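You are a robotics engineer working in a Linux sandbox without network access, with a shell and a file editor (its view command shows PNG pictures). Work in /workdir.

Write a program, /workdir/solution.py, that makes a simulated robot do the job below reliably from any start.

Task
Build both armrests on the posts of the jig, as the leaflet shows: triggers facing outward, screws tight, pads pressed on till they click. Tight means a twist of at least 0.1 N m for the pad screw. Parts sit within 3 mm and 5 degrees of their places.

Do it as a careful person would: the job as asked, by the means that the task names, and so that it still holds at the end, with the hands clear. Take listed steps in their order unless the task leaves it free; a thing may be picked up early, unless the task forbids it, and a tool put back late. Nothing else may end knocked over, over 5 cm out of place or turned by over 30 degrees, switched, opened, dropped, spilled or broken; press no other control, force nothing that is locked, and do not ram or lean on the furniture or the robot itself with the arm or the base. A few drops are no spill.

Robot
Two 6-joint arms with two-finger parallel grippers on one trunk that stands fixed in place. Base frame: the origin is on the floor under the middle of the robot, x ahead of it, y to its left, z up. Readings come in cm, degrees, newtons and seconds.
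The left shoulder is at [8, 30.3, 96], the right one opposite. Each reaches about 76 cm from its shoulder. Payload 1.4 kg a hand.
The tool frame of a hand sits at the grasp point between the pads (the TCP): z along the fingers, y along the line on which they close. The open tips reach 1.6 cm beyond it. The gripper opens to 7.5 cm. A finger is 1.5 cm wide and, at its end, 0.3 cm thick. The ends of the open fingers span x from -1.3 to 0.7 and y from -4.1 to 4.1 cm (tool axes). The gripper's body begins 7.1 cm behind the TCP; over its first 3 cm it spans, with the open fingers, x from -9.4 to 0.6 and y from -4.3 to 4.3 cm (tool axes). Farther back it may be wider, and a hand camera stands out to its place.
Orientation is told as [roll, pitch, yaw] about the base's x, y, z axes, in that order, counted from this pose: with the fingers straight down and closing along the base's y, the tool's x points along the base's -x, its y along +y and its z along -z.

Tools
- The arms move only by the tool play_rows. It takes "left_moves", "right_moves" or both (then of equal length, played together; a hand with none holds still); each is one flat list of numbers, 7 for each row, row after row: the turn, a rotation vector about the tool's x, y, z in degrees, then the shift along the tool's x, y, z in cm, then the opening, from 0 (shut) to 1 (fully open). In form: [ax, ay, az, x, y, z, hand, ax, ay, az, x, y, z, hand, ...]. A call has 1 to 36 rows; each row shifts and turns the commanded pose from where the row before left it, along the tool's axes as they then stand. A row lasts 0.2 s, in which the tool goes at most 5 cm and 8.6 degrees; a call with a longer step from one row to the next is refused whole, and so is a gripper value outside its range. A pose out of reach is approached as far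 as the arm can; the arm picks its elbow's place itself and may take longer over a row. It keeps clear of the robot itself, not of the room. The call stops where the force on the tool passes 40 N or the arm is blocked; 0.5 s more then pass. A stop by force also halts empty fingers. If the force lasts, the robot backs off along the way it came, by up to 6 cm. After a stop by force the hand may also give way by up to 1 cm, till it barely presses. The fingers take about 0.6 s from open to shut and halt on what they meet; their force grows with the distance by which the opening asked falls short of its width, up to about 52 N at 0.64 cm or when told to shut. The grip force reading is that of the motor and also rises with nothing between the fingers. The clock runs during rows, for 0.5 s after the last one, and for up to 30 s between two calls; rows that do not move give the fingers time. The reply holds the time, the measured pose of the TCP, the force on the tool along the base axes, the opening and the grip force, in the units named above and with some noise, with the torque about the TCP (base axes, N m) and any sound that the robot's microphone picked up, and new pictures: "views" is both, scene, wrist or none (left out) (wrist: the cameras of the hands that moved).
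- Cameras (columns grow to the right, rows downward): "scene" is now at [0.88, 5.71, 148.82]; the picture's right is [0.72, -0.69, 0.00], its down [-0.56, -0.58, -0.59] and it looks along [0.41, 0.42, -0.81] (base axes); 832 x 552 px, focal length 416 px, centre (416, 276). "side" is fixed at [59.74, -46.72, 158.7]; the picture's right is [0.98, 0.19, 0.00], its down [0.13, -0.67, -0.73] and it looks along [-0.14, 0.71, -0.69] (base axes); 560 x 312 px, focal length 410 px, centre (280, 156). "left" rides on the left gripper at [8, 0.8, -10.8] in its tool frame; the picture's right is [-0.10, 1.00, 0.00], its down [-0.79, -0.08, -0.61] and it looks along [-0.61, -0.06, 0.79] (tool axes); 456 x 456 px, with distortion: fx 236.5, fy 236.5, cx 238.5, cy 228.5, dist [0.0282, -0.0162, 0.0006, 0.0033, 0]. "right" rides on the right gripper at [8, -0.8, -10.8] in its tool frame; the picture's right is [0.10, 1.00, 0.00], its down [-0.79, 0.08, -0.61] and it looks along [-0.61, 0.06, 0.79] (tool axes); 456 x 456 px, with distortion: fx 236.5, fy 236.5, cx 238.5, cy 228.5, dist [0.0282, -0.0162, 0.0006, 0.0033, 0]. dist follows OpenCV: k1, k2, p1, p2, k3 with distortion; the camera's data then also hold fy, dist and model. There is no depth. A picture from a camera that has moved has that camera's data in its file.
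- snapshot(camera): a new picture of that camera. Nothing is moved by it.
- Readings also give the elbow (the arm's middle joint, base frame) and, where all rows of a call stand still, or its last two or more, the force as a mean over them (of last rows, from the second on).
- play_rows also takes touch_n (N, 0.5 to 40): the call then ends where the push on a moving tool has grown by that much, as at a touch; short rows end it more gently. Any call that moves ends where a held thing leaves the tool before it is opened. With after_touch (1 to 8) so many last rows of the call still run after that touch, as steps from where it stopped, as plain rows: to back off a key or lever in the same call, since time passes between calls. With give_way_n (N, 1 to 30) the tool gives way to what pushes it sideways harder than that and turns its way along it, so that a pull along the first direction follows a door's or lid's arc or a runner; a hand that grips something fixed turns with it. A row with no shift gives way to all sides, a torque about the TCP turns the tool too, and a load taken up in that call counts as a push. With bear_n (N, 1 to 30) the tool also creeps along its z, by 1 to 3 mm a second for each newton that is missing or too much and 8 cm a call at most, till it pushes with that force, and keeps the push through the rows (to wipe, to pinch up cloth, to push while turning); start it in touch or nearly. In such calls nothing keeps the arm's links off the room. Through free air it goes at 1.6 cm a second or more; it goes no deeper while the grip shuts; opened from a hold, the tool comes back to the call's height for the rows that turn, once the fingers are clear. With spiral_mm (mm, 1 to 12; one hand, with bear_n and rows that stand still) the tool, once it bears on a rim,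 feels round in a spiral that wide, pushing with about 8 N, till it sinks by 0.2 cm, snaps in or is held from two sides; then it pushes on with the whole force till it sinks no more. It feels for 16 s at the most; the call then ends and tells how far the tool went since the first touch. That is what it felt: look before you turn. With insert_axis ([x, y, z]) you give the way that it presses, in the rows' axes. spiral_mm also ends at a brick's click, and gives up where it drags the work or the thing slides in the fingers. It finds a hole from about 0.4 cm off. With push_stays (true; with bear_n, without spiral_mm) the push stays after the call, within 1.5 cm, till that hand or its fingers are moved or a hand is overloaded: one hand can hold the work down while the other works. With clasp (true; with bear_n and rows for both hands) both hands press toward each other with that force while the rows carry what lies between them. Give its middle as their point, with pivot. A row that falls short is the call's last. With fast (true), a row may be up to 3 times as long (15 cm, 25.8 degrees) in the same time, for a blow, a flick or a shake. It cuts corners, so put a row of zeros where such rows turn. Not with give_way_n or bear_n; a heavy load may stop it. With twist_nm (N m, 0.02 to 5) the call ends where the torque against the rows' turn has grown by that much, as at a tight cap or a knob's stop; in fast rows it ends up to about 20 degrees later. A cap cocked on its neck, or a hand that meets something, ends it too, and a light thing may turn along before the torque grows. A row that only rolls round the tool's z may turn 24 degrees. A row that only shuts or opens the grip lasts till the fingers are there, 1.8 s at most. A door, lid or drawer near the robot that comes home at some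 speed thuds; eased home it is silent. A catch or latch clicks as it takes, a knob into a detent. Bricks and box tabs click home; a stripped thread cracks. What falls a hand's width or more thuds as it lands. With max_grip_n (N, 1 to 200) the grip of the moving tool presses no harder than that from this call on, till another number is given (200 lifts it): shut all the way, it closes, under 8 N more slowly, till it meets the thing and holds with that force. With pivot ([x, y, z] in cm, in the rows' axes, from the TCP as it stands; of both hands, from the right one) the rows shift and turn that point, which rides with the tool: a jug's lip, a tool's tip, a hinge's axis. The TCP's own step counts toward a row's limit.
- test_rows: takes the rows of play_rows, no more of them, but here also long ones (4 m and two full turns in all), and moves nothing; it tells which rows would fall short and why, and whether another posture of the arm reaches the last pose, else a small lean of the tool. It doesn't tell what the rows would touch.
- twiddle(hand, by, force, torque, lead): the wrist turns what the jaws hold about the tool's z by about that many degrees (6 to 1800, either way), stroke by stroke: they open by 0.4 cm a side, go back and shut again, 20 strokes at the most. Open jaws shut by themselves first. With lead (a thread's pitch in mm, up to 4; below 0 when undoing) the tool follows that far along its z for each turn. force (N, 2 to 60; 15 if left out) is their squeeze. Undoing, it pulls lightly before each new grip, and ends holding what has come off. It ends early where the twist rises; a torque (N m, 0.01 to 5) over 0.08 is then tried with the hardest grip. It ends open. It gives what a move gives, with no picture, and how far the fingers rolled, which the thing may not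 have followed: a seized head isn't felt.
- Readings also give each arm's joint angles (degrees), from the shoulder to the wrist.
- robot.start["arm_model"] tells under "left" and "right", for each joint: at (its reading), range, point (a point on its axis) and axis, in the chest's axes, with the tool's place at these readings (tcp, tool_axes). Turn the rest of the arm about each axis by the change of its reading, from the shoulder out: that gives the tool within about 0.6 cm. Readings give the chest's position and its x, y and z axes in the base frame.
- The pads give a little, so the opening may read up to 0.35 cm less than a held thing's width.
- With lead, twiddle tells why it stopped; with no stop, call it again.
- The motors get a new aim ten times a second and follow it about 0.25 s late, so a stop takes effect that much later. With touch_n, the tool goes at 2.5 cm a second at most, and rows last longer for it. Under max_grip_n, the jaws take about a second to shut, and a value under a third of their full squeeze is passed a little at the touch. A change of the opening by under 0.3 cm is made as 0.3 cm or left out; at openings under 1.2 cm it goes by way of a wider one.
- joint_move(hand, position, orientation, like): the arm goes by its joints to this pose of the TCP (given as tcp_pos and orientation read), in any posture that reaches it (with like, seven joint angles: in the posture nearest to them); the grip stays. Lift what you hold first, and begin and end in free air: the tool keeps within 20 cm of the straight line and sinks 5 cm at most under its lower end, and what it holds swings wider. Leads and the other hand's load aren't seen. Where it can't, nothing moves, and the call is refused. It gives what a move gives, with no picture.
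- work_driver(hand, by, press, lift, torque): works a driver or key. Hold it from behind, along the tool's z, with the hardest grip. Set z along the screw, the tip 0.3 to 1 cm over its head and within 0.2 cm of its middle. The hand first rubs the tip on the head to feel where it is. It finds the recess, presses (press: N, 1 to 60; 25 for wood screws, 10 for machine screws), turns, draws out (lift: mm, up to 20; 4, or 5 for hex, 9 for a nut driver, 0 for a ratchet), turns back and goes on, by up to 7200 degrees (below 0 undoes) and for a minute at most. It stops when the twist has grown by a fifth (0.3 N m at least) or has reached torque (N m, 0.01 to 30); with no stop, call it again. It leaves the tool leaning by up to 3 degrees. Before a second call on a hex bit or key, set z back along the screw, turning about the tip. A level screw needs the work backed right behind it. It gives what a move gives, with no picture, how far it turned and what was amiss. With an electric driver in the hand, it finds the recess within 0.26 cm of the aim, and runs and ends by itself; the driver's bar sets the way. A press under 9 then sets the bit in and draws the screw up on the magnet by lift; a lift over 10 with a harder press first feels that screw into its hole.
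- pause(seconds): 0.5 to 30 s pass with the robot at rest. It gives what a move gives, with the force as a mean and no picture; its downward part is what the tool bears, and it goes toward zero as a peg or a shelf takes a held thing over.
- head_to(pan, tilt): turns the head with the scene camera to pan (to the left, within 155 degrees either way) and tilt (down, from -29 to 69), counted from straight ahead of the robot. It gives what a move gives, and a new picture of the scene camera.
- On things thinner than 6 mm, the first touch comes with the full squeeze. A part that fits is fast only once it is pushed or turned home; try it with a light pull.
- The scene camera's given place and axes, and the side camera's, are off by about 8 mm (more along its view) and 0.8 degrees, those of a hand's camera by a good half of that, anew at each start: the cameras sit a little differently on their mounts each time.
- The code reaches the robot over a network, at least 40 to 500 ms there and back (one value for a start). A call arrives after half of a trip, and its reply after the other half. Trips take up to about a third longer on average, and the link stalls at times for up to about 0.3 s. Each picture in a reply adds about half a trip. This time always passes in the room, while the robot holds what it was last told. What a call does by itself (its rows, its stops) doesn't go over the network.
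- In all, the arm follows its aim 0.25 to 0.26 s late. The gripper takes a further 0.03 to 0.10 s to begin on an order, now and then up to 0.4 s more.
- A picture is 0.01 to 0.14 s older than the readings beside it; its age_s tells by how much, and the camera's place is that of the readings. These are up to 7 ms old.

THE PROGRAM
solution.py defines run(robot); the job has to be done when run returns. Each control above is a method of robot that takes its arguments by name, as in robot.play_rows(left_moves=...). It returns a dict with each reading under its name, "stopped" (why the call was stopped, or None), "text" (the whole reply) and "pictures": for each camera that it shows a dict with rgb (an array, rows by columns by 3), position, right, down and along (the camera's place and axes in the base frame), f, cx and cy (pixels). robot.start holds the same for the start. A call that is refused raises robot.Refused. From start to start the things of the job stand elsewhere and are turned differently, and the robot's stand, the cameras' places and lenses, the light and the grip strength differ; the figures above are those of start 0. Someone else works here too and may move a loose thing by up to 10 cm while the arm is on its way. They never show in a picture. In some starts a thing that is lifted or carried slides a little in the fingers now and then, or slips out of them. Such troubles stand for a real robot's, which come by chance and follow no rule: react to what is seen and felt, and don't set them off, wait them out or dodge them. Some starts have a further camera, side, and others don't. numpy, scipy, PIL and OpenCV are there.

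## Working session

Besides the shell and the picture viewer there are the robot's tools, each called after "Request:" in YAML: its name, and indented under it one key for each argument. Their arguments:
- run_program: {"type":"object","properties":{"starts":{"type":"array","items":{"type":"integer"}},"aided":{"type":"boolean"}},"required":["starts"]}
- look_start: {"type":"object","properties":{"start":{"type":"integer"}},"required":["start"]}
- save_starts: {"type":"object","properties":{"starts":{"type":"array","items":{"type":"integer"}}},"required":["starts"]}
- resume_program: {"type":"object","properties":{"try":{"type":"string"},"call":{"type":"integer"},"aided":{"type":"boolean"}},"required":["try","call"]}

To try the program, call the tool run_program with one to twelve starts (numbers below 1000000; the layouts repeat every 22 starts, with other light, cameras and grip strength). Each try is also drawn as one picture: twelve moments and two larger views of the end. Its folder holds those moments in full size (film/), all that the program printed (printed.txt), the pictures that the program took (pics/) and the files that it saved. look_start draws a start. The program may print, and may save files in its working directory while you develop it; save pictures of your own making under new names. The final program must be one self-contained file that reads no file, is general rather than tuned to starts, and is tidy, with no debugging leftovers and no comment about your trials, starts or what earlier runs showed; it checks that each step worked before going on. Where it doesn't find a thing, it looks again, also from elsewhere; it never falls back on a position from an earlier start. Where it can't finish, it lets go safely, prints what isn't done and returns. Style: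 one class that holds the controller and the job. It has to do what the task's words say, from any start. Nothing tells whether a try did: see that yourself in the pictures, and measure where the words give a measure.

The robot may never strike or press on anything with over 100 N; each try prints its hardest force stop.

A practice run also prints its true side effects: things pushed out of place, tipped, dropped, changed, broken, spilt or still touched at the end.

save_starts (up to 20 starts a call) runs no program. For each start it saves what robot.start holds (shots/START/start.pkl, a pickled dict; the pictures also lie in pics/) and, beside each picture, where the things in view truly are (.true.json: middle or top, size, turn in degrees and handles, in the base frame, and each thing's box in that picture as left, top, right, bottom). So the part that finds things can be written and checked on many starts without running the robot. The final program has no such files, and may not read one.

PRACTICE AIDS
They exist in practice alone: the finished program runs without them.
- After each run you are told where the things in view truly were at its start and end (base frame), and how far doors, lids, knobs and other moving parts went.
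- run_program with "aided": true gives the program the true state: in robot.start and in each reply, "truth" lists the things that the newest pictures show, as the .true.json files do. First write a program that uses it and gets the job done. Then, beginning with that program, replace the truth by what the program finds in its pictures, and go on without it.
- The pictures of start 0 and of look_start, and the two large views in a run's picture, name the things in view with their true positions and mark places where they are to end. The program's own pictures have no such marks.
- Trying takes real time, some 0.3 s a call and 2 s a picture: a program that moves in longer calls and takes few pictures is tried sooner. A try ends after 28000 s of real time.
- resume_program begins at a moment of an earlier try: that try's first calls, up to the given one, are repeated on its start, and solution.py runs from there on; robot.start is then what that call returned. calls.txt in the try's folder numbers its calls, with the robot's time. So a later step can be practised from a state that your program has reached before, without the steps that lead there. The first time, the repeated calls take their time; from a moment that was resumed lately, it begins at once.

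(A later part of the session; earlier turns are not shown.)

```bash
cd /workdir && python3 ov.py 037 4 436 474 430 468; cp v/a.png v/b.png; cat x3.py | head -80
```

```text
from x1 import *
from t6 import jac
K=np.radians([80,80,80,10,10,10])
def txt(D): print([l for l in D.reply['text'].split('\n') if not l.startswith(('left_','right_','chest','head','time','right joints','left joints'))],D.reply['right_wrist_force'],D.reply['right_opening'])
def ff(q,p,f): 
    T=forward(-1,q);f=np.array(f,float);return jac(-1,q).T@np.r_[f,np.cross((apply(T,p)-T[:3,3])/100,f)]/K
def run(robot):
    D,L,R=setup(robot);R.offset[0]+=.3
    try:
        D.park(L)
        d=D.driver;G=pinch(0,0,11.5,0,56)
        T=d.pose@G
        D.travel(R,T@shift(z=-6));D.line(R,T);D.settle(R,T,tolerance=(.1,.1,.1,1,1,1));st(D,R,T,'at')
        D.jaws(R,0);D.play(R,[R.read]);st(D,R,T,'shut');R.held,R.grip=d,inv(D.tool(R))@d.pose
        T0=R.read_pose.copy();com=apply(R.grip,[0,0,14])
        for k in range(1,9):
            q=inverse(-1,shift(z=k)@T0);way=np.sign(q-R.read)
            D.play(R,[q+ff(q,com,[0,0,3])+way*R.play],hold=2);print(k,R.read-q,R.read_pose[:3,3]-T0[:3,3],to_step(inv(T0)@R.read_pose)[3:],D.reply['right_wrist_force'])
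            if R.read_pose[2,3]-T0[2,3]<k-2.5: return
        D.tell('held','driver',d.pose[:3,3],'right')
        S=flat(58,-8,15,75.2)@G
        D.travel(R,shift(z=10)@S);D.line(R,shift(z=1.2)@S);D.settle(R,shift(z=.5)@S,tolerance=(.1,.1,.1,1,1,1));D.tell('held','driver',d.pose[:3,3],'right')
        print('hover call',D.n,'aim-read',R.aim-R.read,ff(R.read,com,[0,0,1]))
        D.line(R,shift(z=-.5)@S,learn=0,step=.3);a0=R.read.copy();tip=R.grip[:3,3]
        for F in (0,4,8,12):
            D.play(R,[a0+ff(a0,tip,[0,0,-F])],hold=6,views='wrist' if F==12 else 'none');txt(D);st(D,R,S,'press %d'%F)
        D.play(R,[a0]);D.line(R,shift(z=.8)@S);D.settle(R,shift(z=.6)@S,tolerance=(.1,.1,.1,1,1,1))
        try: D.call('work_driver',hand='right',by=1800,press=10,lift=4);txt(D);st(D,R,S,'worked')
        except robot.Refused as e: print('refused',e)
    finally: D.save()
```

View /workdir/v/b.png

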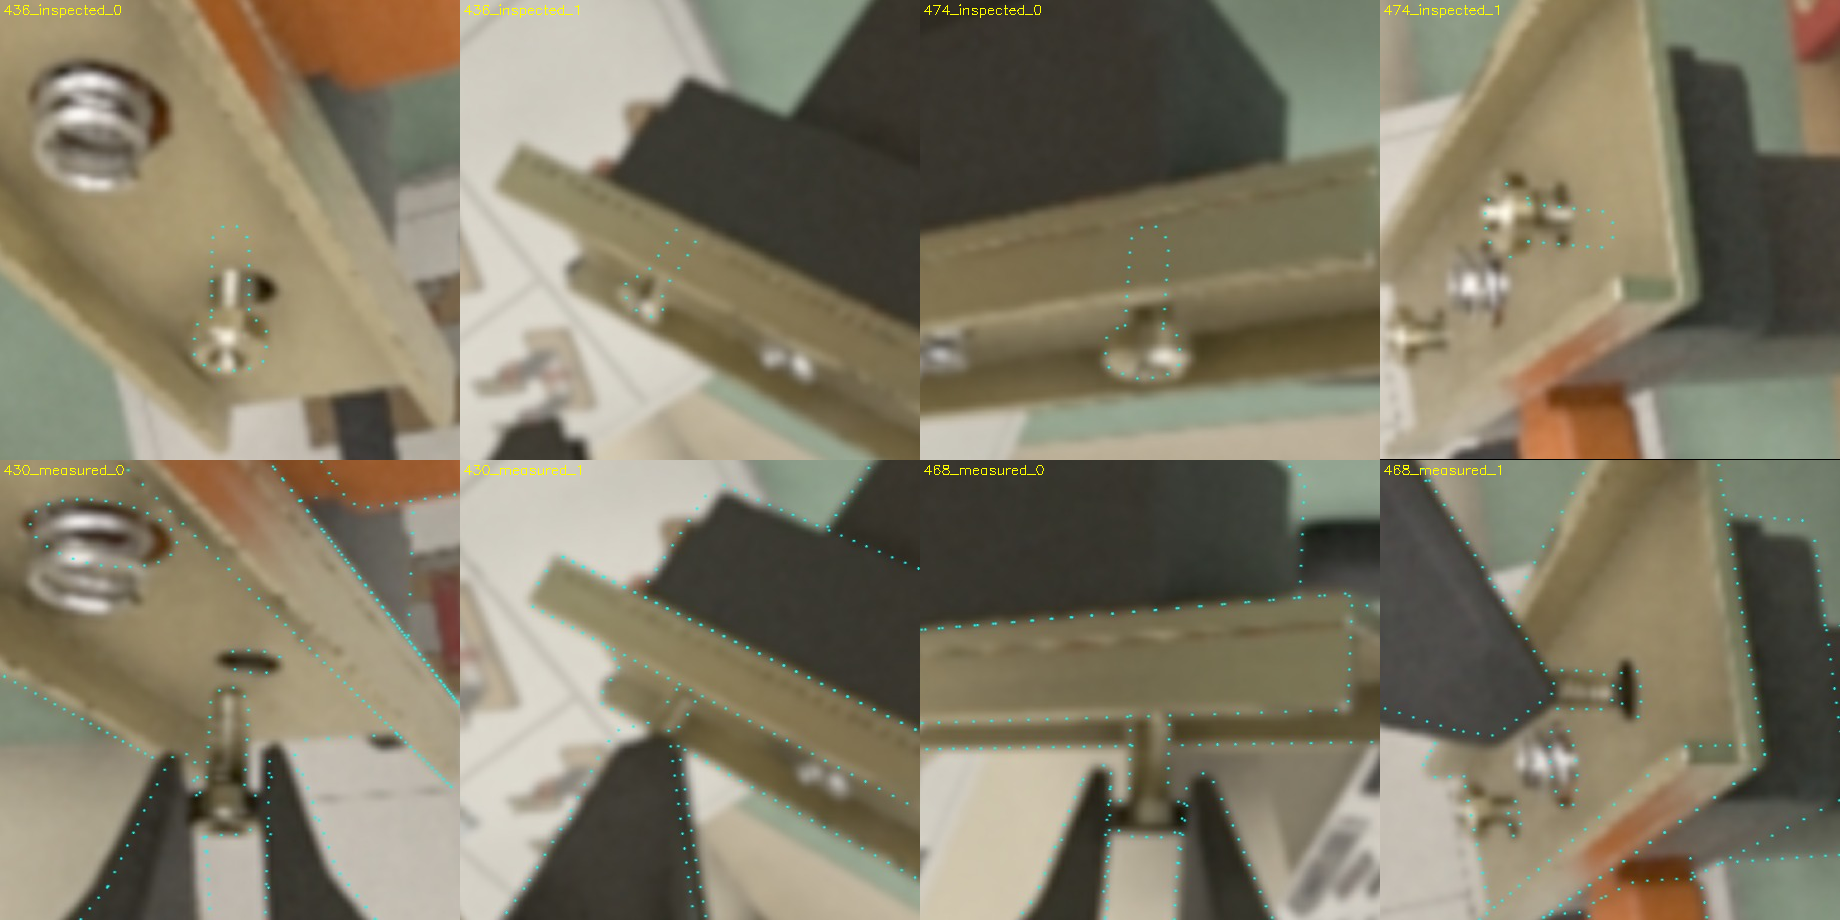

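```bash
cd /workdir && cat t41.py | head -50; ls shots | tr '\n' ' '
```

```text
from dv import *
class R: start={}
D=Dev(R,'runs/030_start14/state_plate1.pkl')
print([(t.kind,fmt(t.pose[:3,3]),t.loose,round(getattr(t,'score',0),2)) for t in D.things])
post=D.posts[0]
for hole in (-3.6,3.6):
    post.hole=hole;S=D.seats('screw',post);print(apply(S[0].host.pose@S[0].offset,[0,0,0]))
    for t in D.loose('screw'):
        t0=time.time()
        try:
            m=D.choose_move(t,S);print(fmt(t.pose[:3,3]),m.arm.name,fmt(m.cost),m.seat is not None,fmt(inverse(m.arm,t.pose@m.grasp)),fmt(inverse(m.arm,m.target@m.grasp)),'tilts',fmt(np.degrees(np.arccos(-(t.pose@m.grasp)[2,2]))),fmt(np.degrees(np.arccos(-(m.target@m.grasp)[2,2]))),fmt(time.time()-t0))
        except Trouble as e: print(e)
0 1 10 11 12 13 14 15 16 17 18 19 2 20 21 3 4 5 6 7 8 9 
```

```bash
cd /workdir && cat dv.py | head -30; ls shots/0 shots/0/pics; python3 - <<'E'
import json,glob
f=sorted(glob.glob('/workdir/shots/0/pics/*scene*.true.json'))[0]
d=json.load(open(f));print(type(d));L=d if isinstance(d,list) else d.get('things',d)
for t in L: print(str(t)[:200])
E
ls *.pkl *.json 2>/dev/null
```

```text
from devb import *
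from vis0 import tile
shots/0:
pics
start.pkl

shots/0/pics:
000_left.json
000_left.png
000_left.true.json
000_right.json
000_right.png
000_right.true.json
000_scene.json
000_scene.png
000_scene.true.json
000_side.json
000_side.png
000_side.true.json
<class 'dict'>
{'name': 'arm column', 'centre': [53.2, 47.9, 78.2], 'size': [3.8, 9.6, 8.4], 'yaw': 48.0, 'tilt': 0, 'foot_top_z': [74.0, 82.4], 'box': [437, 211, 472, 247]}
{'name': 'height trigger', 'centre': [26.8, 25.3, 74.8], 'size': [4.9, 2.4, 1.6], 'yaw': 42.0, 'tilt': 0, 'foot_top_z': [74.0, 75.5], 'box': [432, 362, 446, 389]}
{'name': 'trigger spring', 'centre': [38.7, 48.8, 74.9], 'size': [1.2, 1.2, 1.9], 'yaw': 171.0, 'tilt': 0, 'foot_top_z': [74.0, 75.9], 'box': [398, 266, 403, 274]}
{'name': 'pad plate', 'centre': [36.1, 60.2, 74.5], 'size': [4.0, 14.0, 1.1], 'yaw': -79.0, 'tilt': 0, 'foot_top_z': [74.0, 75.1], 'box': [334, 230, 379, 274]}
{'name': 'arm column', 'centre': [47.5, 9.8, 78.2], 'size': [3.8, 9.6, 8.4], 'yaw': -137.0, 'tilt': 0, 'foot_top_z': [74.0, 82.4], 'box': [551, 332, 611, 370]}
{'name': 'height trigger', 'centre': [32.9, 18.8, 74.8], 'size': [4.9, 2.4, 1.6], 'yaw': -41.0, 'tilt': 0, 'foot_top_z': [74.0, 75.5], 'box': [472, 370, 499, 385]}
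{'name': 'trigger spring', 'centre': [41.4, 15.6, 74.9], 'size': [1.2, 1.2, 1.9], 'yaw': 41.0, 'tilt': 0, 'foot_top_z': [74.0, 75.9], 'box': [523, 355, 531, 364]}
{'name': 'pad plate', 'centre': [64.1, 21.6, 74.5], 'size': [4.0, 14.0, 1.1], 'yaw': 52.0, 'tilt': 0, 'foot_top_z': [74.0, 75.1], 'box': [532, 268, 599, 290]}
{'name': 'pad screw', 'centre': [26.5, 30.7, 74.4], 'size': [1.1, 1.1, 1.8], 'yaw': -60.0, 'tilt': 78, 'foot_top_z': [73.6, 75.3], 'box': [413, 355, 422, 363]}
{'name': 'pad screw', 'centre': [55.6, 20.0, 74.4], 'size': [1.1, 1.1, 1.8], 'yaw': -3.0, 'tilt': 78, 'foot_top_z': [73.6, 75.3], 'box': [545, 302, 554, 308]}
{'name': 'arm pad', 'centre': [14.4, 65.3, 75.4], 'size': [5.6, 20.0, 2.8], 'yaw': 147.0, 'tilt': 0, 'foot_top_z': [74.0, 76.7]}
{'name': 'pad screw', 'centre': [47.1, 15.9, 74.4], 'size': [1.1, 1.1, 1.8], 'yaw': -155.0, 'tilt': 78, 'foot_top_z': [73.6, 75.3], 'box': [537, 337, 545, 347]}
{'name': 'pad screw', 'centre': [60.9, 37.3, 74.4], 'size': [1.1, 1.1, 1.8], 'yaw': -163.0, 'tilt': 78, 'foot_top_z': [73.6, 75.3]}
{'name': 'arm pad', 'centre': [79.4, 14.6, 75.4], 'size': [5.6, 20.0, 2.8], 'yaw': 148.0, 'tilt': 0, 'foot_top_z': [74.0, 76.7], 'box': [599, 224, 663, 297]}
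{'name': 'electric cross screwdriver', 'centre': [69.8, 36.2, 89.9], 'size': [4.2, 4.2, 13.4], 'yaw': -45.0, 'tilt': 0, 'foot_top_z': [83.2, 96.6], 'box': [530, 152, 564, 207]}
ba1.pkl
cal.pkl
cal2.pkl
jigviews.pkl
lin.pkl
```

```bash
cd /workdir && cat > lay.py <<'E'
from dv import *
import json
def truth(s):
    T={}
    for f in glob.glob(f'/workdir/shots/{s}/pics/*.true.json'):
        d=json.load(open(f));L=d if isinstance(d,list) else [v for v in d.values() if isinstance(v,list)][0]
        for t in L: T[t['name'],tuple(t['centre'])]=t
    return list(T.values())
def scene(s):
    class R: start=pickle.load(open(f'/workdir/shots/{s}/start.pkl','rb'))
    D=Dev(R);T=truth(s)
    d=[t for t in T if t['name'].startswith('electric')]
    if not d: return None
    d=d[0];yaw=d['yaw']+90
    h=flat(*d['centre'][:2],yaw);D.jig=body('jig',h@shift(-14.25,15.8))
    D.holder=body('holder',h);D.driver=body('driver',h@DRIVER_STOWED)
    D.things=[D.jig,zone(D.jig.pose,*SURROUNDINGS),D.holder,D.driver]
    for a in D.arms.values(): a.read=PARKED.copy()
    D.truth=T
    return D
def assembled(D,kinds=('column','trigger','spring','plate')):
    D.posts=[Record(side=s,parts={}) for s in (1,-1)]
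    for k in kinds:
        for p in D.posts:
            s=D.seats(k,p)[0];t=body(k,s.host.pose@s.offset);p.parts[k]=t;D.things.append(t)
E
cat > t47.py <<'E'
from lay import *
G=[(pinch(0,0,low,h,t),low,h,t) for low in (11.7,13.7,15.7) for h in (0,90,-90) for t in np.arange(36,89,4.)]
gs=Record(poses=np.array([g[0] for g in G]),widths=np.full(len(G),4.2))
sp=place_beads(np.array([g[0] for g in G]),PALM);own=box_gap(sp,[shift(z=-16.7)],[np.array([2.1,2.1,5.3])])
for s in range(22):
    D=scene(s)
    if D is None: print(s,'no driver');continue
    assembled(D);out=[]
    for arm in D.arms.values():
        pick=D.grasp_costs(arm,D.driver,D.driver.pose[None],gs,7.5)[0]
        tot=pick.copy();each=[]
        for p in D.posts:
            for hole in (-3.6,3.6):
                poses=p.parts['column'].pose@shift(0,hole,8.8)@rot(Z,np.arange(0,360,10))
                c=D.grasp_costs(arm,D.driver,poses,gs,2.5).min(0);tot+=c;each.append(c)
        tot[own<0.2]=np.inf
        k=tot.argmin();out.append((arm.name[0],G[k][1:],fmt(tot[k]),fmt(np.array([e[k] for e in each])) if np.isfinite(tot[k]) else 'pick %s each %s'%(fmt(pick.min()),fmt(np.array([e.min() for e in each]))),'least tilt',min([g[3] for g,t in zip(G,tot) if np.isfinite(t)],default=0)))
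    print(s,fmt(D.jig.pose[:2,3]),'%.0f'%yaw_of(D.jig.pose),*[' '.join(str(x).replace('np.float64','') for x in o) for o in out],sep=' | ')
E
python3 t47.py | cut -c1-230
```

```text
0 | [49 37] | 45 | l (11.7, 0, (60.0)) 4.29 [0.71 0.70 0.71 0.70] least tilt 56.0 | r (11.7, 0, (36.0)) inf pick inf each [inf inf 1.72 inf] least tilt 0
1 | [56 -3.00] | 0 | l (11.7, 0, (36.0)) inf pick inf each [0.55 0.30 0.62 0.86] least tilt 0 | r (11.7, 0, (60.0)) 3.54 [0.70 0.71 0.71 0.70] least tilt 52.0
2 no driver
3 no driver
4 | [61 2.00] | 0 | l (11.7, 0, (36.0)) inf pick inf each [0.70 0.40 0.71 0.94] least tilt 0 | r (11.7, 0, (76.0)) 5.23 [1.12 1.02 1.02 1.02] least tilt 68.0
5 no driver
6 no driver
7 no driver
8 no driver
9 no driver
10 no driver
11 | [56 -3.00] | 0 | l (11.7, 0, (36.0)) inf pick inf each [0.55 0.30 0.62 0.86] least tilt 0 | r (11.7, 0, (60.0)) 3.54 [0.70 0.71 0.71 0.70] least tilt 52.0
12 no driver
13 no driver
14 no driver
15 no driver
16 no driver
17 no driver
18 | [49 37] | 45 | l (11.7, 0, (60.0)) 4.29 [0.71 0.70 0.71 0.70] least tilt 56.0 | r (11.7, 0, (36.0)) inf pick inf each [inf inf 1.72 inf] least tilt 0
19 | [56 -3.00] | 0 | l (11.7, 0, (36.0)) inf pick inf each [0.55 0.30 0.62 0.86] least tilt 0 | r (11.7, 0, (60.0)) 3.54 [0.70 0.71 0.71 0.70] least tilt 52.0
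20 no driver
21 no driver
```

```bash
cd /workdir && cat > t48.py <<'E'
from lay import *
J={}
for s in range(22):
    class R: start=pickle.load(open(f'/workdir/shots/{s}/start.pkl','rb'))
    D=Dev(R);p=R.start['pictures']['scene'];v=make_view(p,body('block',picture_pose(p)),D.robot_bodies()[1]);j=D.find_jig(v)
    if j is None: print(s,None);continue
    eye,seen=world(v.camera)[:3,3],world(j);c=eye+(seen[:3,3]-eye)*(TABLE-eye[2])/(seen[2,3]-eye[2])
    J[s]=(c[0],c[1],yaw_of(seen));print(s,fmt(np.array(J[s])),end='; ')
pickle.dump(J,open('jigs.pkl','wb'))
E
python3 t48.py
```

```text
0 [46 37 45]; 1 [54 -3.05 -0.06]; 2 [56 -3.11 0.04]; 3 [56 28 0.54]; 4 [62 2.27 0.37]; 5 [56 -2.74 0.22]; 6 [56 7.05 0.22]; 7 [57 -7.56 0.17]; 8 None
9 [62 -7.90 0.32]; 10 [56 -3.73 0.09]; 11 [56 -1.67 0.07]; 12 [60 -13 0.18]; 13 [55 6.68 0.11]; 14 [54 1.25 0.14]; 15 [55 -2.07 0.11]; 16 [56 6.39 -0.66]; 17 [55 -3.07 0.19]; 18 [48 38 45]; 19 [55 -3.14 -0.18]; 20 [56 -7.74 -0.48]; 21 [56 18 -0.14]; 
```

```bash
cd /workdir && python3 - <<'E'
s=open('lay.py').read()
s=s.replace("""    d=[t for t in T if t['name'].startswith('electric')]
    if not d: return None
    d=d[0];yaw=d['yaw']+90
    h=flat(*d['centre'][:2],yaw);D.jig=body('jig',h@shift(-14.25,15.8))
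""","""    D.jig=body('jig',flat(*JIGS[s]));h=D.jig.pose@shift(14.25,-15.8)
""").replace("def truth(s)","JIGS={s:(56,-3,0) for s in range(22)};JIGS.update({0:(48.6,37.3,45),18:(48.6,37.3,45),3:(56,27,0),4:(61,2,0),6:(56,7,0),7:(56,-8,0),9:(61,-8,0),12:(61,-13,0),13:(56,7,0),14:(55.6,2,0),16:(56,7,0),20:(56,-8,0),21:(56,17,0)})\ndef truth(s)")
open('lay.py','w').write(s)
s=open('t47.py').read().replace('for s in range(22)','for s in (0,1,3,4,6,7,9,12,14,21)')
open('t47.py','w').write(s)
E
python3 t47.py | cut -c1-230; python3 - <<'E'
import sys;sys.path.insert(0,'/workdir')
from lay import *
for t in truth(8): print(t['name'],t['centre'],t['yaw'],end='; ')
E
```

```text
0 | [49 37] | 45 | l (11.7, 0, (60.0)) 4.30 [0.71 0.70 0.71 0.70] least tilt 56.0 | r (11.7, 0, (36.0)) inf pick inf each [inf inf 1.73 inf] least tilt 0
1 | [56 -3.00] | 0 | l (11.7, 0, (36.0)) inf pick inf each [0.58 0.32 0.62 0.88] least tilt 0 | r (11.7, 0, (60.0)) 3.56 [0.73 0.71 0.71 0.70] least tilt 52.0
3 | [56 27] | 0 | l (11.7, 0, (60.0)) 3.91 [0.71 0.71 0.70 0.70] least tilt 56.0 | r (11.7, 0, (36.0)) inf pick inf each [inf inf 0.94 1.35] least tilt 0
4 | [61 2.00] | 0 | l (11.7, 0, (36.0)) inf pick inf each [0.70 0.44 0.71 0.94] least tilt 0 | r (11.7, 0, (76.0)) 5.30 [1.17 1.02 1.02 1.02] least tilt 68.0
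6 | [56 7.00] | 0 | l (11.7, 0, (36.0)) inf pick inf each [0.47 0.22 0.39 0.62] least tilt 0 | r (11.7, 0, (68.0)) 4.93 [1.45 0.87 0.86 0.86] least tilt 64.0
7 | [56 -8.00] | 0 | l (11.7, 0, (36.0)) inf pick inf each [0.70 0.47 0.79 1.07] least tilt 0 | r (11.7, 0, (56.0)) 3.16 [0.62 0.62 0.62 0.63] least tilt 48.0
9 | [61 -8.00] | 0 | l (11.7, 0, (36.0)) inf pick inf each [0.86 0.62 0.94 1.48] least tilt 0 | r (11.7, 0, (64.0)) 4.42 [0.84 0.78 0.79 0.79] least tilt 60.0
12 | [61 -13] | 0 | l (11.7, 0, (36.0)) inf pick inf each [1.02 0.71 1.18 3.11] least tilt 0 | r (11.7, 0, (64.0)) 4.26 [0.78 0.79 0.78 0.78] least tilt 60.0
14 | [56 2.00] | 0 | l (11.7, 0, (36.0)) inf pick inf each [0.46 0.23 0.55 0.78] least tilt 0 | r (11.7, 0, (64.0)) 4.12 [0.96 0.78 0.78 0.79] least tilt 56.0
21 | [56 17] | 0 | l (11.7, 0, (68.0)) 5.18 [0.87 0.86 0.87 0.86] least tilt 68.0 | r (11.7, 0, (88.0)) 7.20 [2.15 1.26 1.26 1.26] least tilt 84.0
arm column [61.5, 14.3, 78.2] -82.0; height trigger [39.0, 17.0, 74.8] -23.0; trigger spring [47.3, -1.0, 74.9] 13.0; pad plate [57.9, 21.9, 74.5] -87.0; arm column [42.2, -23.2, 78.2] -10.0; height trigger [28.2, -13.4, 74.8] 84.0; trigger spring [30.5, -20.9, 74.9] -39.0; pad plate [55.9, -25.6, 74.5] -97.0; pad screw [46.1, 16.1, 74.4] 157.0; pad screw [53.8, 15.6, 74.4] 154.0; arm pad [38.0, 29.9, 75.4] -58.0; pad screw [35.7, 9.9, 74.4] 95.0; pad screw [31.1, -3.3, 74.4] 87.0; arm pad [48.5, -41.8, 75.4] -92.0; 
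```

```bash
cd /workdir && python3 - <<'E'
from ed import *
sub('b1_shapes.py',"""    'driver': facts(1, [0, 0, 15], [[0, 0, 0], [0, 0, 4]], 6.5, turn=3, weight=4.0, squeeze=200, distance=26),
""","""    'driver': facts(1, [0, 0, 15], [[0, 0, 0], [0, 0, 4]], 6.5, 6.1, aim=0.1, turn=3, weight=4.0, squeeze=200, distance=26),
    'bit': facts(0, [0, 0, 15], [[0, 0, 0], [0, 0, 4]], 0.93, turn=5),
    'holder': facts(0, [0, 0, 7], [[0, 0, 7]], 0),
""")
sub('b1_shapes.py',"""[(pinch(0, 0, low, 0, tilt), 4.2, 0.2 * (low - 11.2) + 0.03 * abs(tilt - 52), 0)
                 for low in (11.7, 13.7) for tilt in np.arange(44, 77, 4.0)]""","""[(pinch(0, 0, 11.7, 0, tilt), 4.2, 0, 0) for tilt in np.arange(56, 89, 2.0)]""")
sub('f_job.py',"('jig', 'column', 'trigger', 'plate')]\n        bodies","('jig', 'column', 'trigger', 'plate', 'holder')]\n        bodies")
sub('f_job.py',"""at this height over its seat.\"\"\"
        part = PARTS[arm.held.kind]""","""at this height over its seat.\"\"\"
        part = seat.part""")
sub('f_job.py',"""mouth of its seat.\"\"\"
        part = PARTS[arm.held.kind]""","""mouth of its seat.\"\"\"
        part = seat.part""")
between('f_job.py',"    def seats(self, kind, post):",None,'''    def seats(self, kind, post, hole=0):
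        """The poses in which a part may go onto a post; hole tells a screw's place along the column's top."""
        height, yaws = SEATS[kind]
        if kind == 'column':
            return [Record(post=post, part=PARTS[kind], host=self.jig, offset=shift(0, 7 * post.side, height) @ rot(Z, 90 * post.side))]
        return [Record(post=post, part=PARTS[kind], host=post.parts['column'],
                       offset=shift(1.35 * (kind == 'trigger'), hole, height) @ rot(Z, yaw)) for yaw in yaws]

    # ------------------------------------------------------------ the driver

    def draw_driver(self, screws):
        """Take the driver from its holder, with the arm and the grasp that reach all screws; each is a list of seats."""
        grasps = grasp_set('driver')

        def costs(arm):
            return self.grasp_costs(arm, self.driver, self.driver.pose[None], grasps, 7.5)[0] + sum(
                self.grasp_costs(arm, self.driver, np.array([seat.host.pose @ seat.offset for seat in seats]), grasps, 2.5).min(0) for seats in screws)

        cost, arm, grasp = min(((cost, arm, grasp) for arm in self.arms.values() for cost, grasp in zip(costs(arm), grasps.poses)), key=first)
        if not np.isfinite(cost):
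            raise Trouble('no grasp of the driver reaches all screws')
        self.park(self.other(arm))
        arm.opening = FULL_OPENING
        view = self.go_and_look(arm, self.driver.pose @ grasp @ shift(z=-6))
        foot = body('block', self.holder.pose, sigma=[0.6, 0.6, 0.05, 0.1, 0.1, 2])
        pair = [body('driver', DRIVER_STOWED, foot), body('holder', np.eye(4), foot)]
        results = fit([(view, item) for item in pair], pair, (6, 4, 3, 2, 2), 10)
        self.note('driver', cost, results, foot.step, view.hand.step, pictures=[(view, pair[::-1])])
        if results[0, 1] < 0.5:
            raise Trouble('the driver is not in its holder')
        self.driver.pose, self.holder.pose = map(world, pair)
        self.trust(arm, view.hand)
        goal = self.driver.pose @ grasp
        self.line(arm, goal)
        self.settle(arm, goal, FINGERTIPS, -0.15, 0.15, 0.08)
        self.jaws(arm, 0)
        start, arm.aim = self.tool(arm), arm.read.copy()
        arm.held, arm.grip, arm.grip_width = self.driver, inv(start) @ self.driver.pose, grasps.widths[0]
        self.note('gripped', to_step(inv(goal) @ start), arm.width)
        self.check_grip(arm)
        for rise in range(1, 9):
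            self.line(arm, shift(z=rise) @ start, learn=0)
            self.note('  drawn', rise, to_step(inv(self.holder.pose) @ self.driver.pose), self.reply[arm.name + '_wrist_force'])
            if self.tool(arm)[2, 3] < start[2, 3] + rise - 2.5:
                raise Trouble('the driver sticks in its holder')
        return arm

    def best_seat(self, arm, seats):
        """Of the seats, the one that the arm reaches best with what it holds."""
        grasp = Record(poses=inv(arm.grip)[None], widths=np.array([arm.grip_width]))
        costs = self.grasp_costs(arm, arm.held, np.array([seat.host.pose @ seat.offset for seat in seats]), grasp, seats[0].part.entry + 1.5)[:, 0]
        if not np.isfinite(costs.min()):
            raise Trouble('the %s cannot be brought to its place' % arm.held.kind)
        return seats[costs.argmin()]
''')
sub('b1_shapes.py',"""

def grasp_set(kind):""","""
# Height of each part's seat over the foot of the column (of a column: over the table), and the turns in which it fits there.
SEATS = {'column': (3.5, [0]), 'trigger': (6.85, [0]), 'spring': (7.35, [0]), 'plate': (8.4, [0, 180]),
         'screw': (8.6, range(0, 360, 10)), 'bit': (8.79, range(0, 360, 10)), 'pad': (8.6, [0, 180])}


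def grasp_set(kind):""")
E
cat > x8.py <<'E'
from devb import *
import cfg
def txt(D,arm): return [l for l in D.reply['text'].split('\n') if not l.startswith(('left_','right_','chest','head','time','right joints','left joints'))],D.reply[arm.name+'_wrist_force'],D.reply[arm.name+'_moment']
def run(robot):
    D=Dev(robot,cfg.state)
    try:
        post=D.posts[0];screws=[D.seats('bit',p,h) for p in D.posts for h in (-3.6,3.6)]
        arm=D.draw_driver(screws);D.checkpoint('drawn')
        seat=D.best_seat(arm,screws[0]);part=seat.part
        D.travel(arm,D.over(arm,seat,part.entry+1.5));D.post_observer(arm,arm.held);D.measure(arm,seat.host);D.line(arm,D.over(arm,seat,part.entry+.7))
        D.hover(arm,seat,part.mouth);D.seat=seat;D.checkpoint('hover')
        h=D.miss(arm,seat)[2];D.probe(arm,D.tip(arm),h-.6,h-1.03);D.note('probed',D.miss(arm,seat),txt(D,arm));D.measure(arm,seat.host);D.note('seen',D.miss(arm,seat))
        D.checkpoint('probed')
        for F in (2,4,6,8,10,12,14):
            D.drive(arm,[inverse(arm,D.over(arm,seat,min(D.miss(arm,seat)[2],.7)))],learn=0,shake=False,push=(D.tip(arm),[0,0,-F]),hold=6)
            D.note('press',F,D.miss(arm,seat),txt(D,arm));D.measure(arm,seat.host);D.note('seen',D.miss(arm,seat));D.tell('screw',seat.host.pose[:3,3],'left')
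    except Exception: D.note(traceback.format_exc()[-500:]);D.checkpoint('fail')
    finally: D.save()
E
echo "state='/workdir/runs/037_start14/state_screw1.pkl'" > cfg.py; sed -i 's/from x[0-9]* import/from x8 import/' solution.py; python3 -c "import devb"; tail -1 runs/037_start14/calls.txt
```

```text
475 1059.1 s snapshot
```

Request:
resume_program:
  try: "037_start14"
  call: 475
  aided: true

```text
start 14: the program ran to its end; ended at 1175 s after 70 calls; force stops 0; side effects: ar drivers power is still touched; picture: runs/038_start14/film.png
truly, at the start (base frame, cm): arm column middle [54.2, 31.7, 78.2], turned -125.0 degrees; height trigger middle [42.3, 20.0, 74.8], turned -30.0 degrees; trigger spring middle [31.6, 13.2, 74.9], turned 105.0 degrees; pad plate middle [57.7, 21.4, 74.5], turned -102.0 degrees; arm column middle [57.4, -16.2, 78.2], turned 69.0 degrees; height trigger middle [43.8, -16.8, 74.8], turned 89.0 degrees; trigger spring middle [41.7, -26.1, 74.9], turned -49.0 degrees; pad plate middle [54.7, -25.4, 74.5], turned -86.0 degrees; pad screw middle [66.5, 13.4, 74.4], turned -91.0 degrees; pad screw middle [43.6, 14.0, 74.4], turned 78.0 degrees; arm pad middle [55.8, 49.9, 75.4], turned -115.0 degrees; pad screw middle [38.6, -12.0, 74.4], turned -152.0 degrees; arm pad middle [40.0, -36.8, 75.4], turned 82.0 degrees; short gas lift middle [36.6, 76.5, 84.1], turned -90.0 degrees; edge strip middle [54.1, -44.0, 74.4], turned -90.0 degrees; back slat middle [55.6, -49.0, 75.4], turned 0.0 degrees
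truly, at the end (base frame, cm): arm column middle [55.6, -5.0, 81.7], turned -91.0 degrees; height trigger middle [55.6, -6.4, 85.1], turned -90.0 degrees; pad plate middle [55.7, 9.0, 86.5], turned -91.0 degrees; arm column middle [55.6, 9.0, 81.7], turned 90.0 degrees; height trigger middle [55.6, 10.3, 85.1], turned 91.0 degrees; trigger spring middle [55.6, 9.0, 85.9], turned 31.0 degrees; pad plate middle [55.7, -5.1, 86.4], turned -90.0 degrees; pad screw middle [59.3, 9.0, 86.3], turned -170.0 degrees; arm pad middle [55.8, 49.9, 75.4], turned -115.0 degrees; pad screw middle [52.1, 9.0, 86.4], turned -146.0 degrees; arm pad middle [40.0, -36.8, 75.4], turned 82.0 degrees; way bar (green end pushed in: it drives in; red: o middle [59.2, 7.9, 96.4], slid to 0.5 (shut -0.5, open 0.5); electric cross screwdriver middle [59.6, 8.3, 101.5], turned -50.0 degrees; electric cross screwdriver shaft middle [59.6, 8.2, 91.1], turned to -6986.5 degrees (shut 0.0, open 360.0); leaflet middle [83.1, 18.0, 87.3], turned -82.0 degrees; cross screwdriver middle [70.0, -22.3, 84.1], turned -90.0 degrees
truly, parts that move: way bar (green end pushed in: it drives in; red: o slides from -5 (shut) to 5 (open) mm: 5 at the start, 5 to 5 on the way, 5 at the end; electric cross screwdriver shaft turns from 0 (shut) to 360 (open) degrees: 0 at the start, -6986.5 to 0.7 on the way, -6986.5 at the end
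```

```bash
cd /workdir && ./nt.sh 038 'settle|measured' 200
```

```text
477 driver 4.07 [155 0.79 227 0.77] [-0.09 0.02 0.01 -0.01 0.01 0.21] [0.07 -0.00 0.04 -0.04 0.00 0.08]
480 gripped [-0.04 0.03 0.04 0.22 -0.20 -0.10] 4.18
481   drawn 1 [0.17 -0.06 1.72 0.07 -0.47 -0.03] [-1.2, -0.8, -4.3]
482   drawn 2 [0.18 -0.07 2.98 0.09 -0.62 -0.10] [-0.4, -0.1, -3.9]
483   drawn 3 [0.20 -0.08 3.86 0.03 -0.54 -0.16] [-0.7, -1.5, -3.9]
484   drawn 4 [0.24 -0.07 4.90 0.04 -0.61 -0.18] [-0.5, 0.6, -2.5]
485   drawn 5 [0.22 -0.06 5.78 0.03 -0.57 -0.17] [-1.8, -0.3, -5.3]
486   drawn 6 [0.28 0.04 6.95 0.17 -0.75 -0.03] [-0.7, -0.3, -3.1]
487   drawn 7 [0.33 0.11 8.26 0.34 -1.05 0.04] [-1.4, -0.1, -4.5]
488   drawn 8 [0.27 0.00 8.98 0.13 -0.75 -0.16] [4.1, 0.4, -3.4]
488 CHECKPOINT drawn t=1096 real=38
499 hover [-0.16 -0.14 1.06] [-0.15 0.31 0.80]
505 hover [-0.13 0.08 1.09] [-0.13 0.73 1.23]
509 hover [0.03 0.09 1.22] [0.34 0.70 0.63]
512 hover [0.02 -0.09 1.28] [-0.09 0.23 0.95]
512 CHECKPOINT hover t=1139 real=113
513   probe 0.68 0.37 0 0.18 0.84
514   probe 0.68 0.33 0.20 -0.01 0.84
515   probe 0.68 0.73 0.40 -0.03 0.84
515 probed [-0.11 0.02 0.54] ([], [-4.3, -2.7, -4.8], [0.02, 0.01, 0.02])
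517 seen [-0.03 -0.02 0.62]
517 CHECKPOINT probed t=1146 real=126
518 press 2 [-0.12 -0.12 -0.17] ([], [4.3, 2.4, -2.3], [0.01, -0.09, 0.0])
520 seen [0.02 -0.06 -0.15]
521 TRUTH screw [([59.2, 8.9, 86.3], -170.0, 0, {}), ([52.0, 9.0, 86.3], -147.0, 0, {})]
522 press 4 [-0.00 -0.03 -0.33] ([], [3.4, 2.5, 1.5], [0.01, -0.02, 0.04])
524 seen [0.04 -0.13 -0.18]
525 TRUTH screw [([59.2, 8.9, 86.3], -170.0, 0, {}), ([52.0, 9.0, 86.3], -146.0, 0, {})]
526 press 6 [-0.01 -0.04 -0.29] ([], [-0.8, 0.0, 0.4], [0.13, -0.07, 0.0])
528 seen [0.24 -0.29 -0.32]
529 TRUTH screw [([59.2, 8.9, 86.3], -170.0, 0, {}), ([52.0, 9.0, 86.3], -147.0, 0, {})]
530 press 8 [-0.08 -0.42 -0.39] ([], [4.2, 3.7, 4.7], [-0.02, -0.1, 0.0])
532 seen [-0.31 -0.50 -0.18]
533 TRUTH screw [([59.3, 9.0, 86.3], -170.0, 1, {}), ([52.1, 9.0, 86.4], -146.0, 1, {})]
534 press 10 [-0.57 -0.29 -0.32] ([], [2.5, 0.5, 7.8], [-0.08, -0.04, 0.02])
536 seen [-0.45 -0.70 -0.21]
537 TRUTH screw [([59.3, 9.0, 86.2], -169.0, 1, {}), ([52.1, 9.0, 86.4], -146.0, 1, {})]
538 press 12 [-0.87 -0.50 -0.41] ([], [1.1, -0.8, 9.5], [-0.2, 0.04, 0.0])
540 seen [-0.86 -0.57 -0.28]
541 TRUTH screw [([59.3, 9.0, 86.2], -169.0, 1, {}), ([52.1, 9.0, 86.4], -146.0, 1, {})]
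544 seen [-0.83 -0.32 0.14]
545 TRUTH screw [([59.3, 9.0, 86.3], -170.0, 1, {}), ([52.1, 9.0, 86.4], -146.0, 1, {})]
545 END t=1174 real=270 cpu=16
```

```bash
cd /workdir && ./nt.sh 038 '^$' 200 | grep -E '^(49[0-9]|51[0-9]|520) ' | grep -E 'measured' | cut -c1-180; python3 ov.py 038 4 512 517 520 528; cp v/a.png v/b.png
```

```text
492 measured [194 0.83 203 0.42] [0.10 0.02 -0.04 1.15 0.27 0.76] [0.18 0.02 -0.05 0.04 0.16 0.13] [-0.03 0.12 0.17 -0.21 0.21 -0.60] [-0.02 0.01 -0.00 -0.19 -0.34 -0.84]
499 measured [195 0.85 211 0.45] [0.00 0.00 0.03 -0.10 0.52 -0.11] [0.11 -0.13 0.08 0.15 0.19 -0.11] [0.05 -0.01 0.00 0.06 0.02 0.08] [-0.02 0.02 -0.01 0.01 -0.00 -0.07]
512 measured [200 0.81 211 0.45] [-0.01 0.01 -0.01 -0.07 -0.34 -0.15] [0.04 0.04 -0.02 0.09 0.11 0.00] [0.01 0.00 0.01 -0.01 -0.03 0.02] [0.00 0.01 -0.01 -0.03 0.05 -0.24]
517 measured [192 0.85 211 0.45] [-0.01 -0.00 0.01 0.06 -0.13 0.10] [-0.06 0.05 -0.04 0.09 -0.13 -0.10] [0.02 -0.02 -0.03 -0.01 0.01 0.02] [-0.00 0.01 -0.01 -0.00 -0.04 -0.10]
520 measured [195 0.83 202 0.49] [-0.00 0.00 0.01 -0.15 -0.13 -0.07] [-0.01 0.13 -0.04 -0.07 -0.05 -0.14] [-0.02 0.03 -0.00 0.04 -0.00 -0.01] [-0.02 0.00 0.00 -0.07 -0.23 -0.32]
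```

View /workdir/v/b.png

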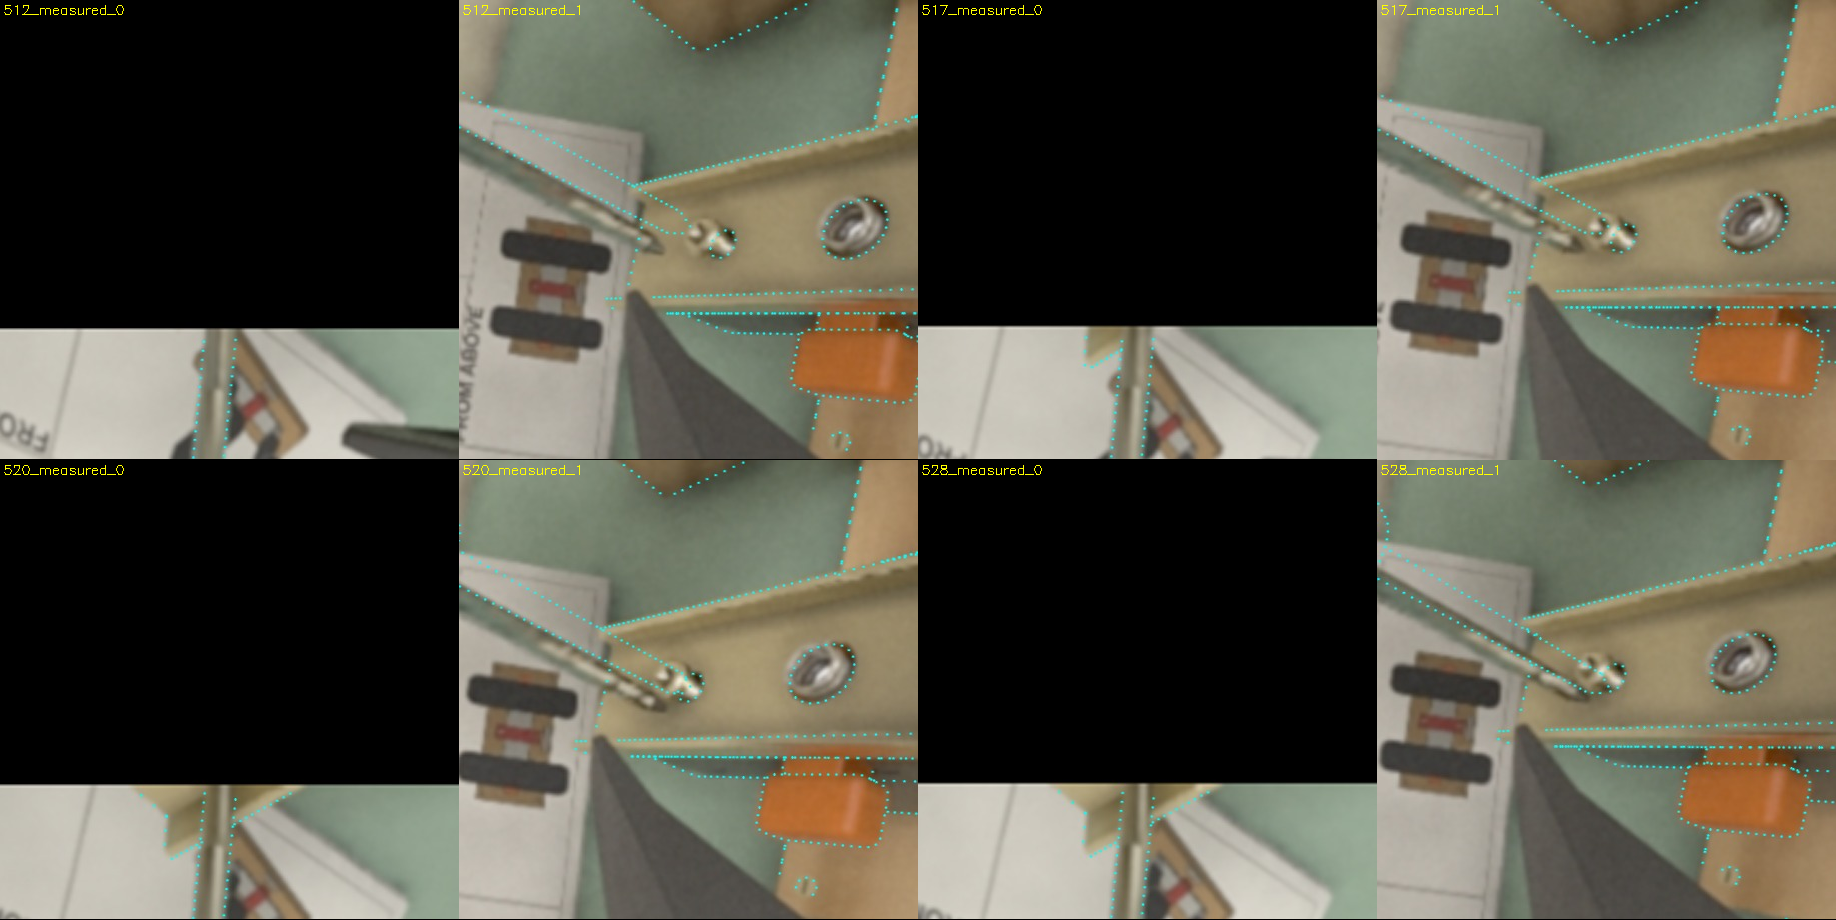

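```bash
cd /workdir && cat off2.py; cat t46.py | head -30
```

```text
from dv import *
import devb
class R: start={}
def load(state): return Dev(R,state)
def restore(D,L,i,cams):
    """put D into the state at log index i, with pictures from neighbouring snapshots"""
    for h,a in D.arms.items():
        s=L[i][3][h];a.read=s['read'];a.slack=s['slack'];a.base=s['base'];a.width=s['width'];a.offset=s['offset']
    D.reply={'pictures':{k:v for j in cams for k,v in L[j][2]['pictures'].items()}}
def pairs(L): return [i for i in range(1,len(L)-1) if L[i][0]==L[i+1][0]=='snapshot' and L[i-1][0]!='snapshot']
from off2 import *
exec(open('t45.py').read().split("for MODE")[0].split('import copy')[1])
ims=[]
for run,st,idx,kind in (('032_start14','030_start14/state_plate1',(404,405,418,419),'screw'),('030_start14','029_start14/state_spring0',(274,277),'spring'),('029_start14','029_start14/state_trigger1',(241,242),'spring')):
    L=pickle.load(open(f'runs/{run}/log.pkl','rb'))
    for i in idx:
        D=load(f'runs/{st}.pkl');restore(D,L,i,(i,));h=list(L[i][2]['pictures'])[0];v=D.views(D.arms[h])[0];v.hand.sigma=None
        c=on_plane(v,[238,130 if i in(404,418,274,241) else 200],TABLE);MODE='tint'
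        sc,p=detect(v,kind,[t for t in D.things if not t.loose],c,9,3)[0];r=[]
        for MODE in('tint','outer'):
            P,sh=recognise(v,kind,p,[]);r.append(P);ims.append(overlay(v,[body(kind,P)],box=around(v,P[:3,3],22),sc=7))
            if MODE=='outer': print(i,kind,fmt(to_step(inv(r[0])@P)),fmt(s0),fmt(sh))
            s0=sh
tile(ims,6)
```

```bash
cd /workdir && cat > t49.py <<'E'
from off2 import *
L=pickle.load(open('runs/038_start14/log.pkl','rb'));D=load('runs/038_start14/state_hover.pkl')
restore(D,L,512,(511,512));arm=D.arms['right'];V=D.views(arm,D.other(arm))
ims=[]
for p in (0,-3,3):
    held=body('driver',shift(.1,0,1.1)@rot(Y,p)@shift(-.1,0,-1.1)@arm.grip,V[0].hand)
    if p==0: ims.append(overlay(V[0],[held],sc=1.5))
    if p<=0 or 1: ims.append(overlay(V[1],[held]+[b for b in V[1].robot_parts if b.kind=='finger' and b.parent is V[0].hand],sc=1.5))
tile(ims,2)
print(fmt(to_step(inv(pinch(0,0,11.7,0,64))@inv(arm.grip))))
E
python3 t49.py; cp v/a.png v/b.png
```

```text
[-0.17 -0.01 0.09 -0.83 0.69 -0.66]
```

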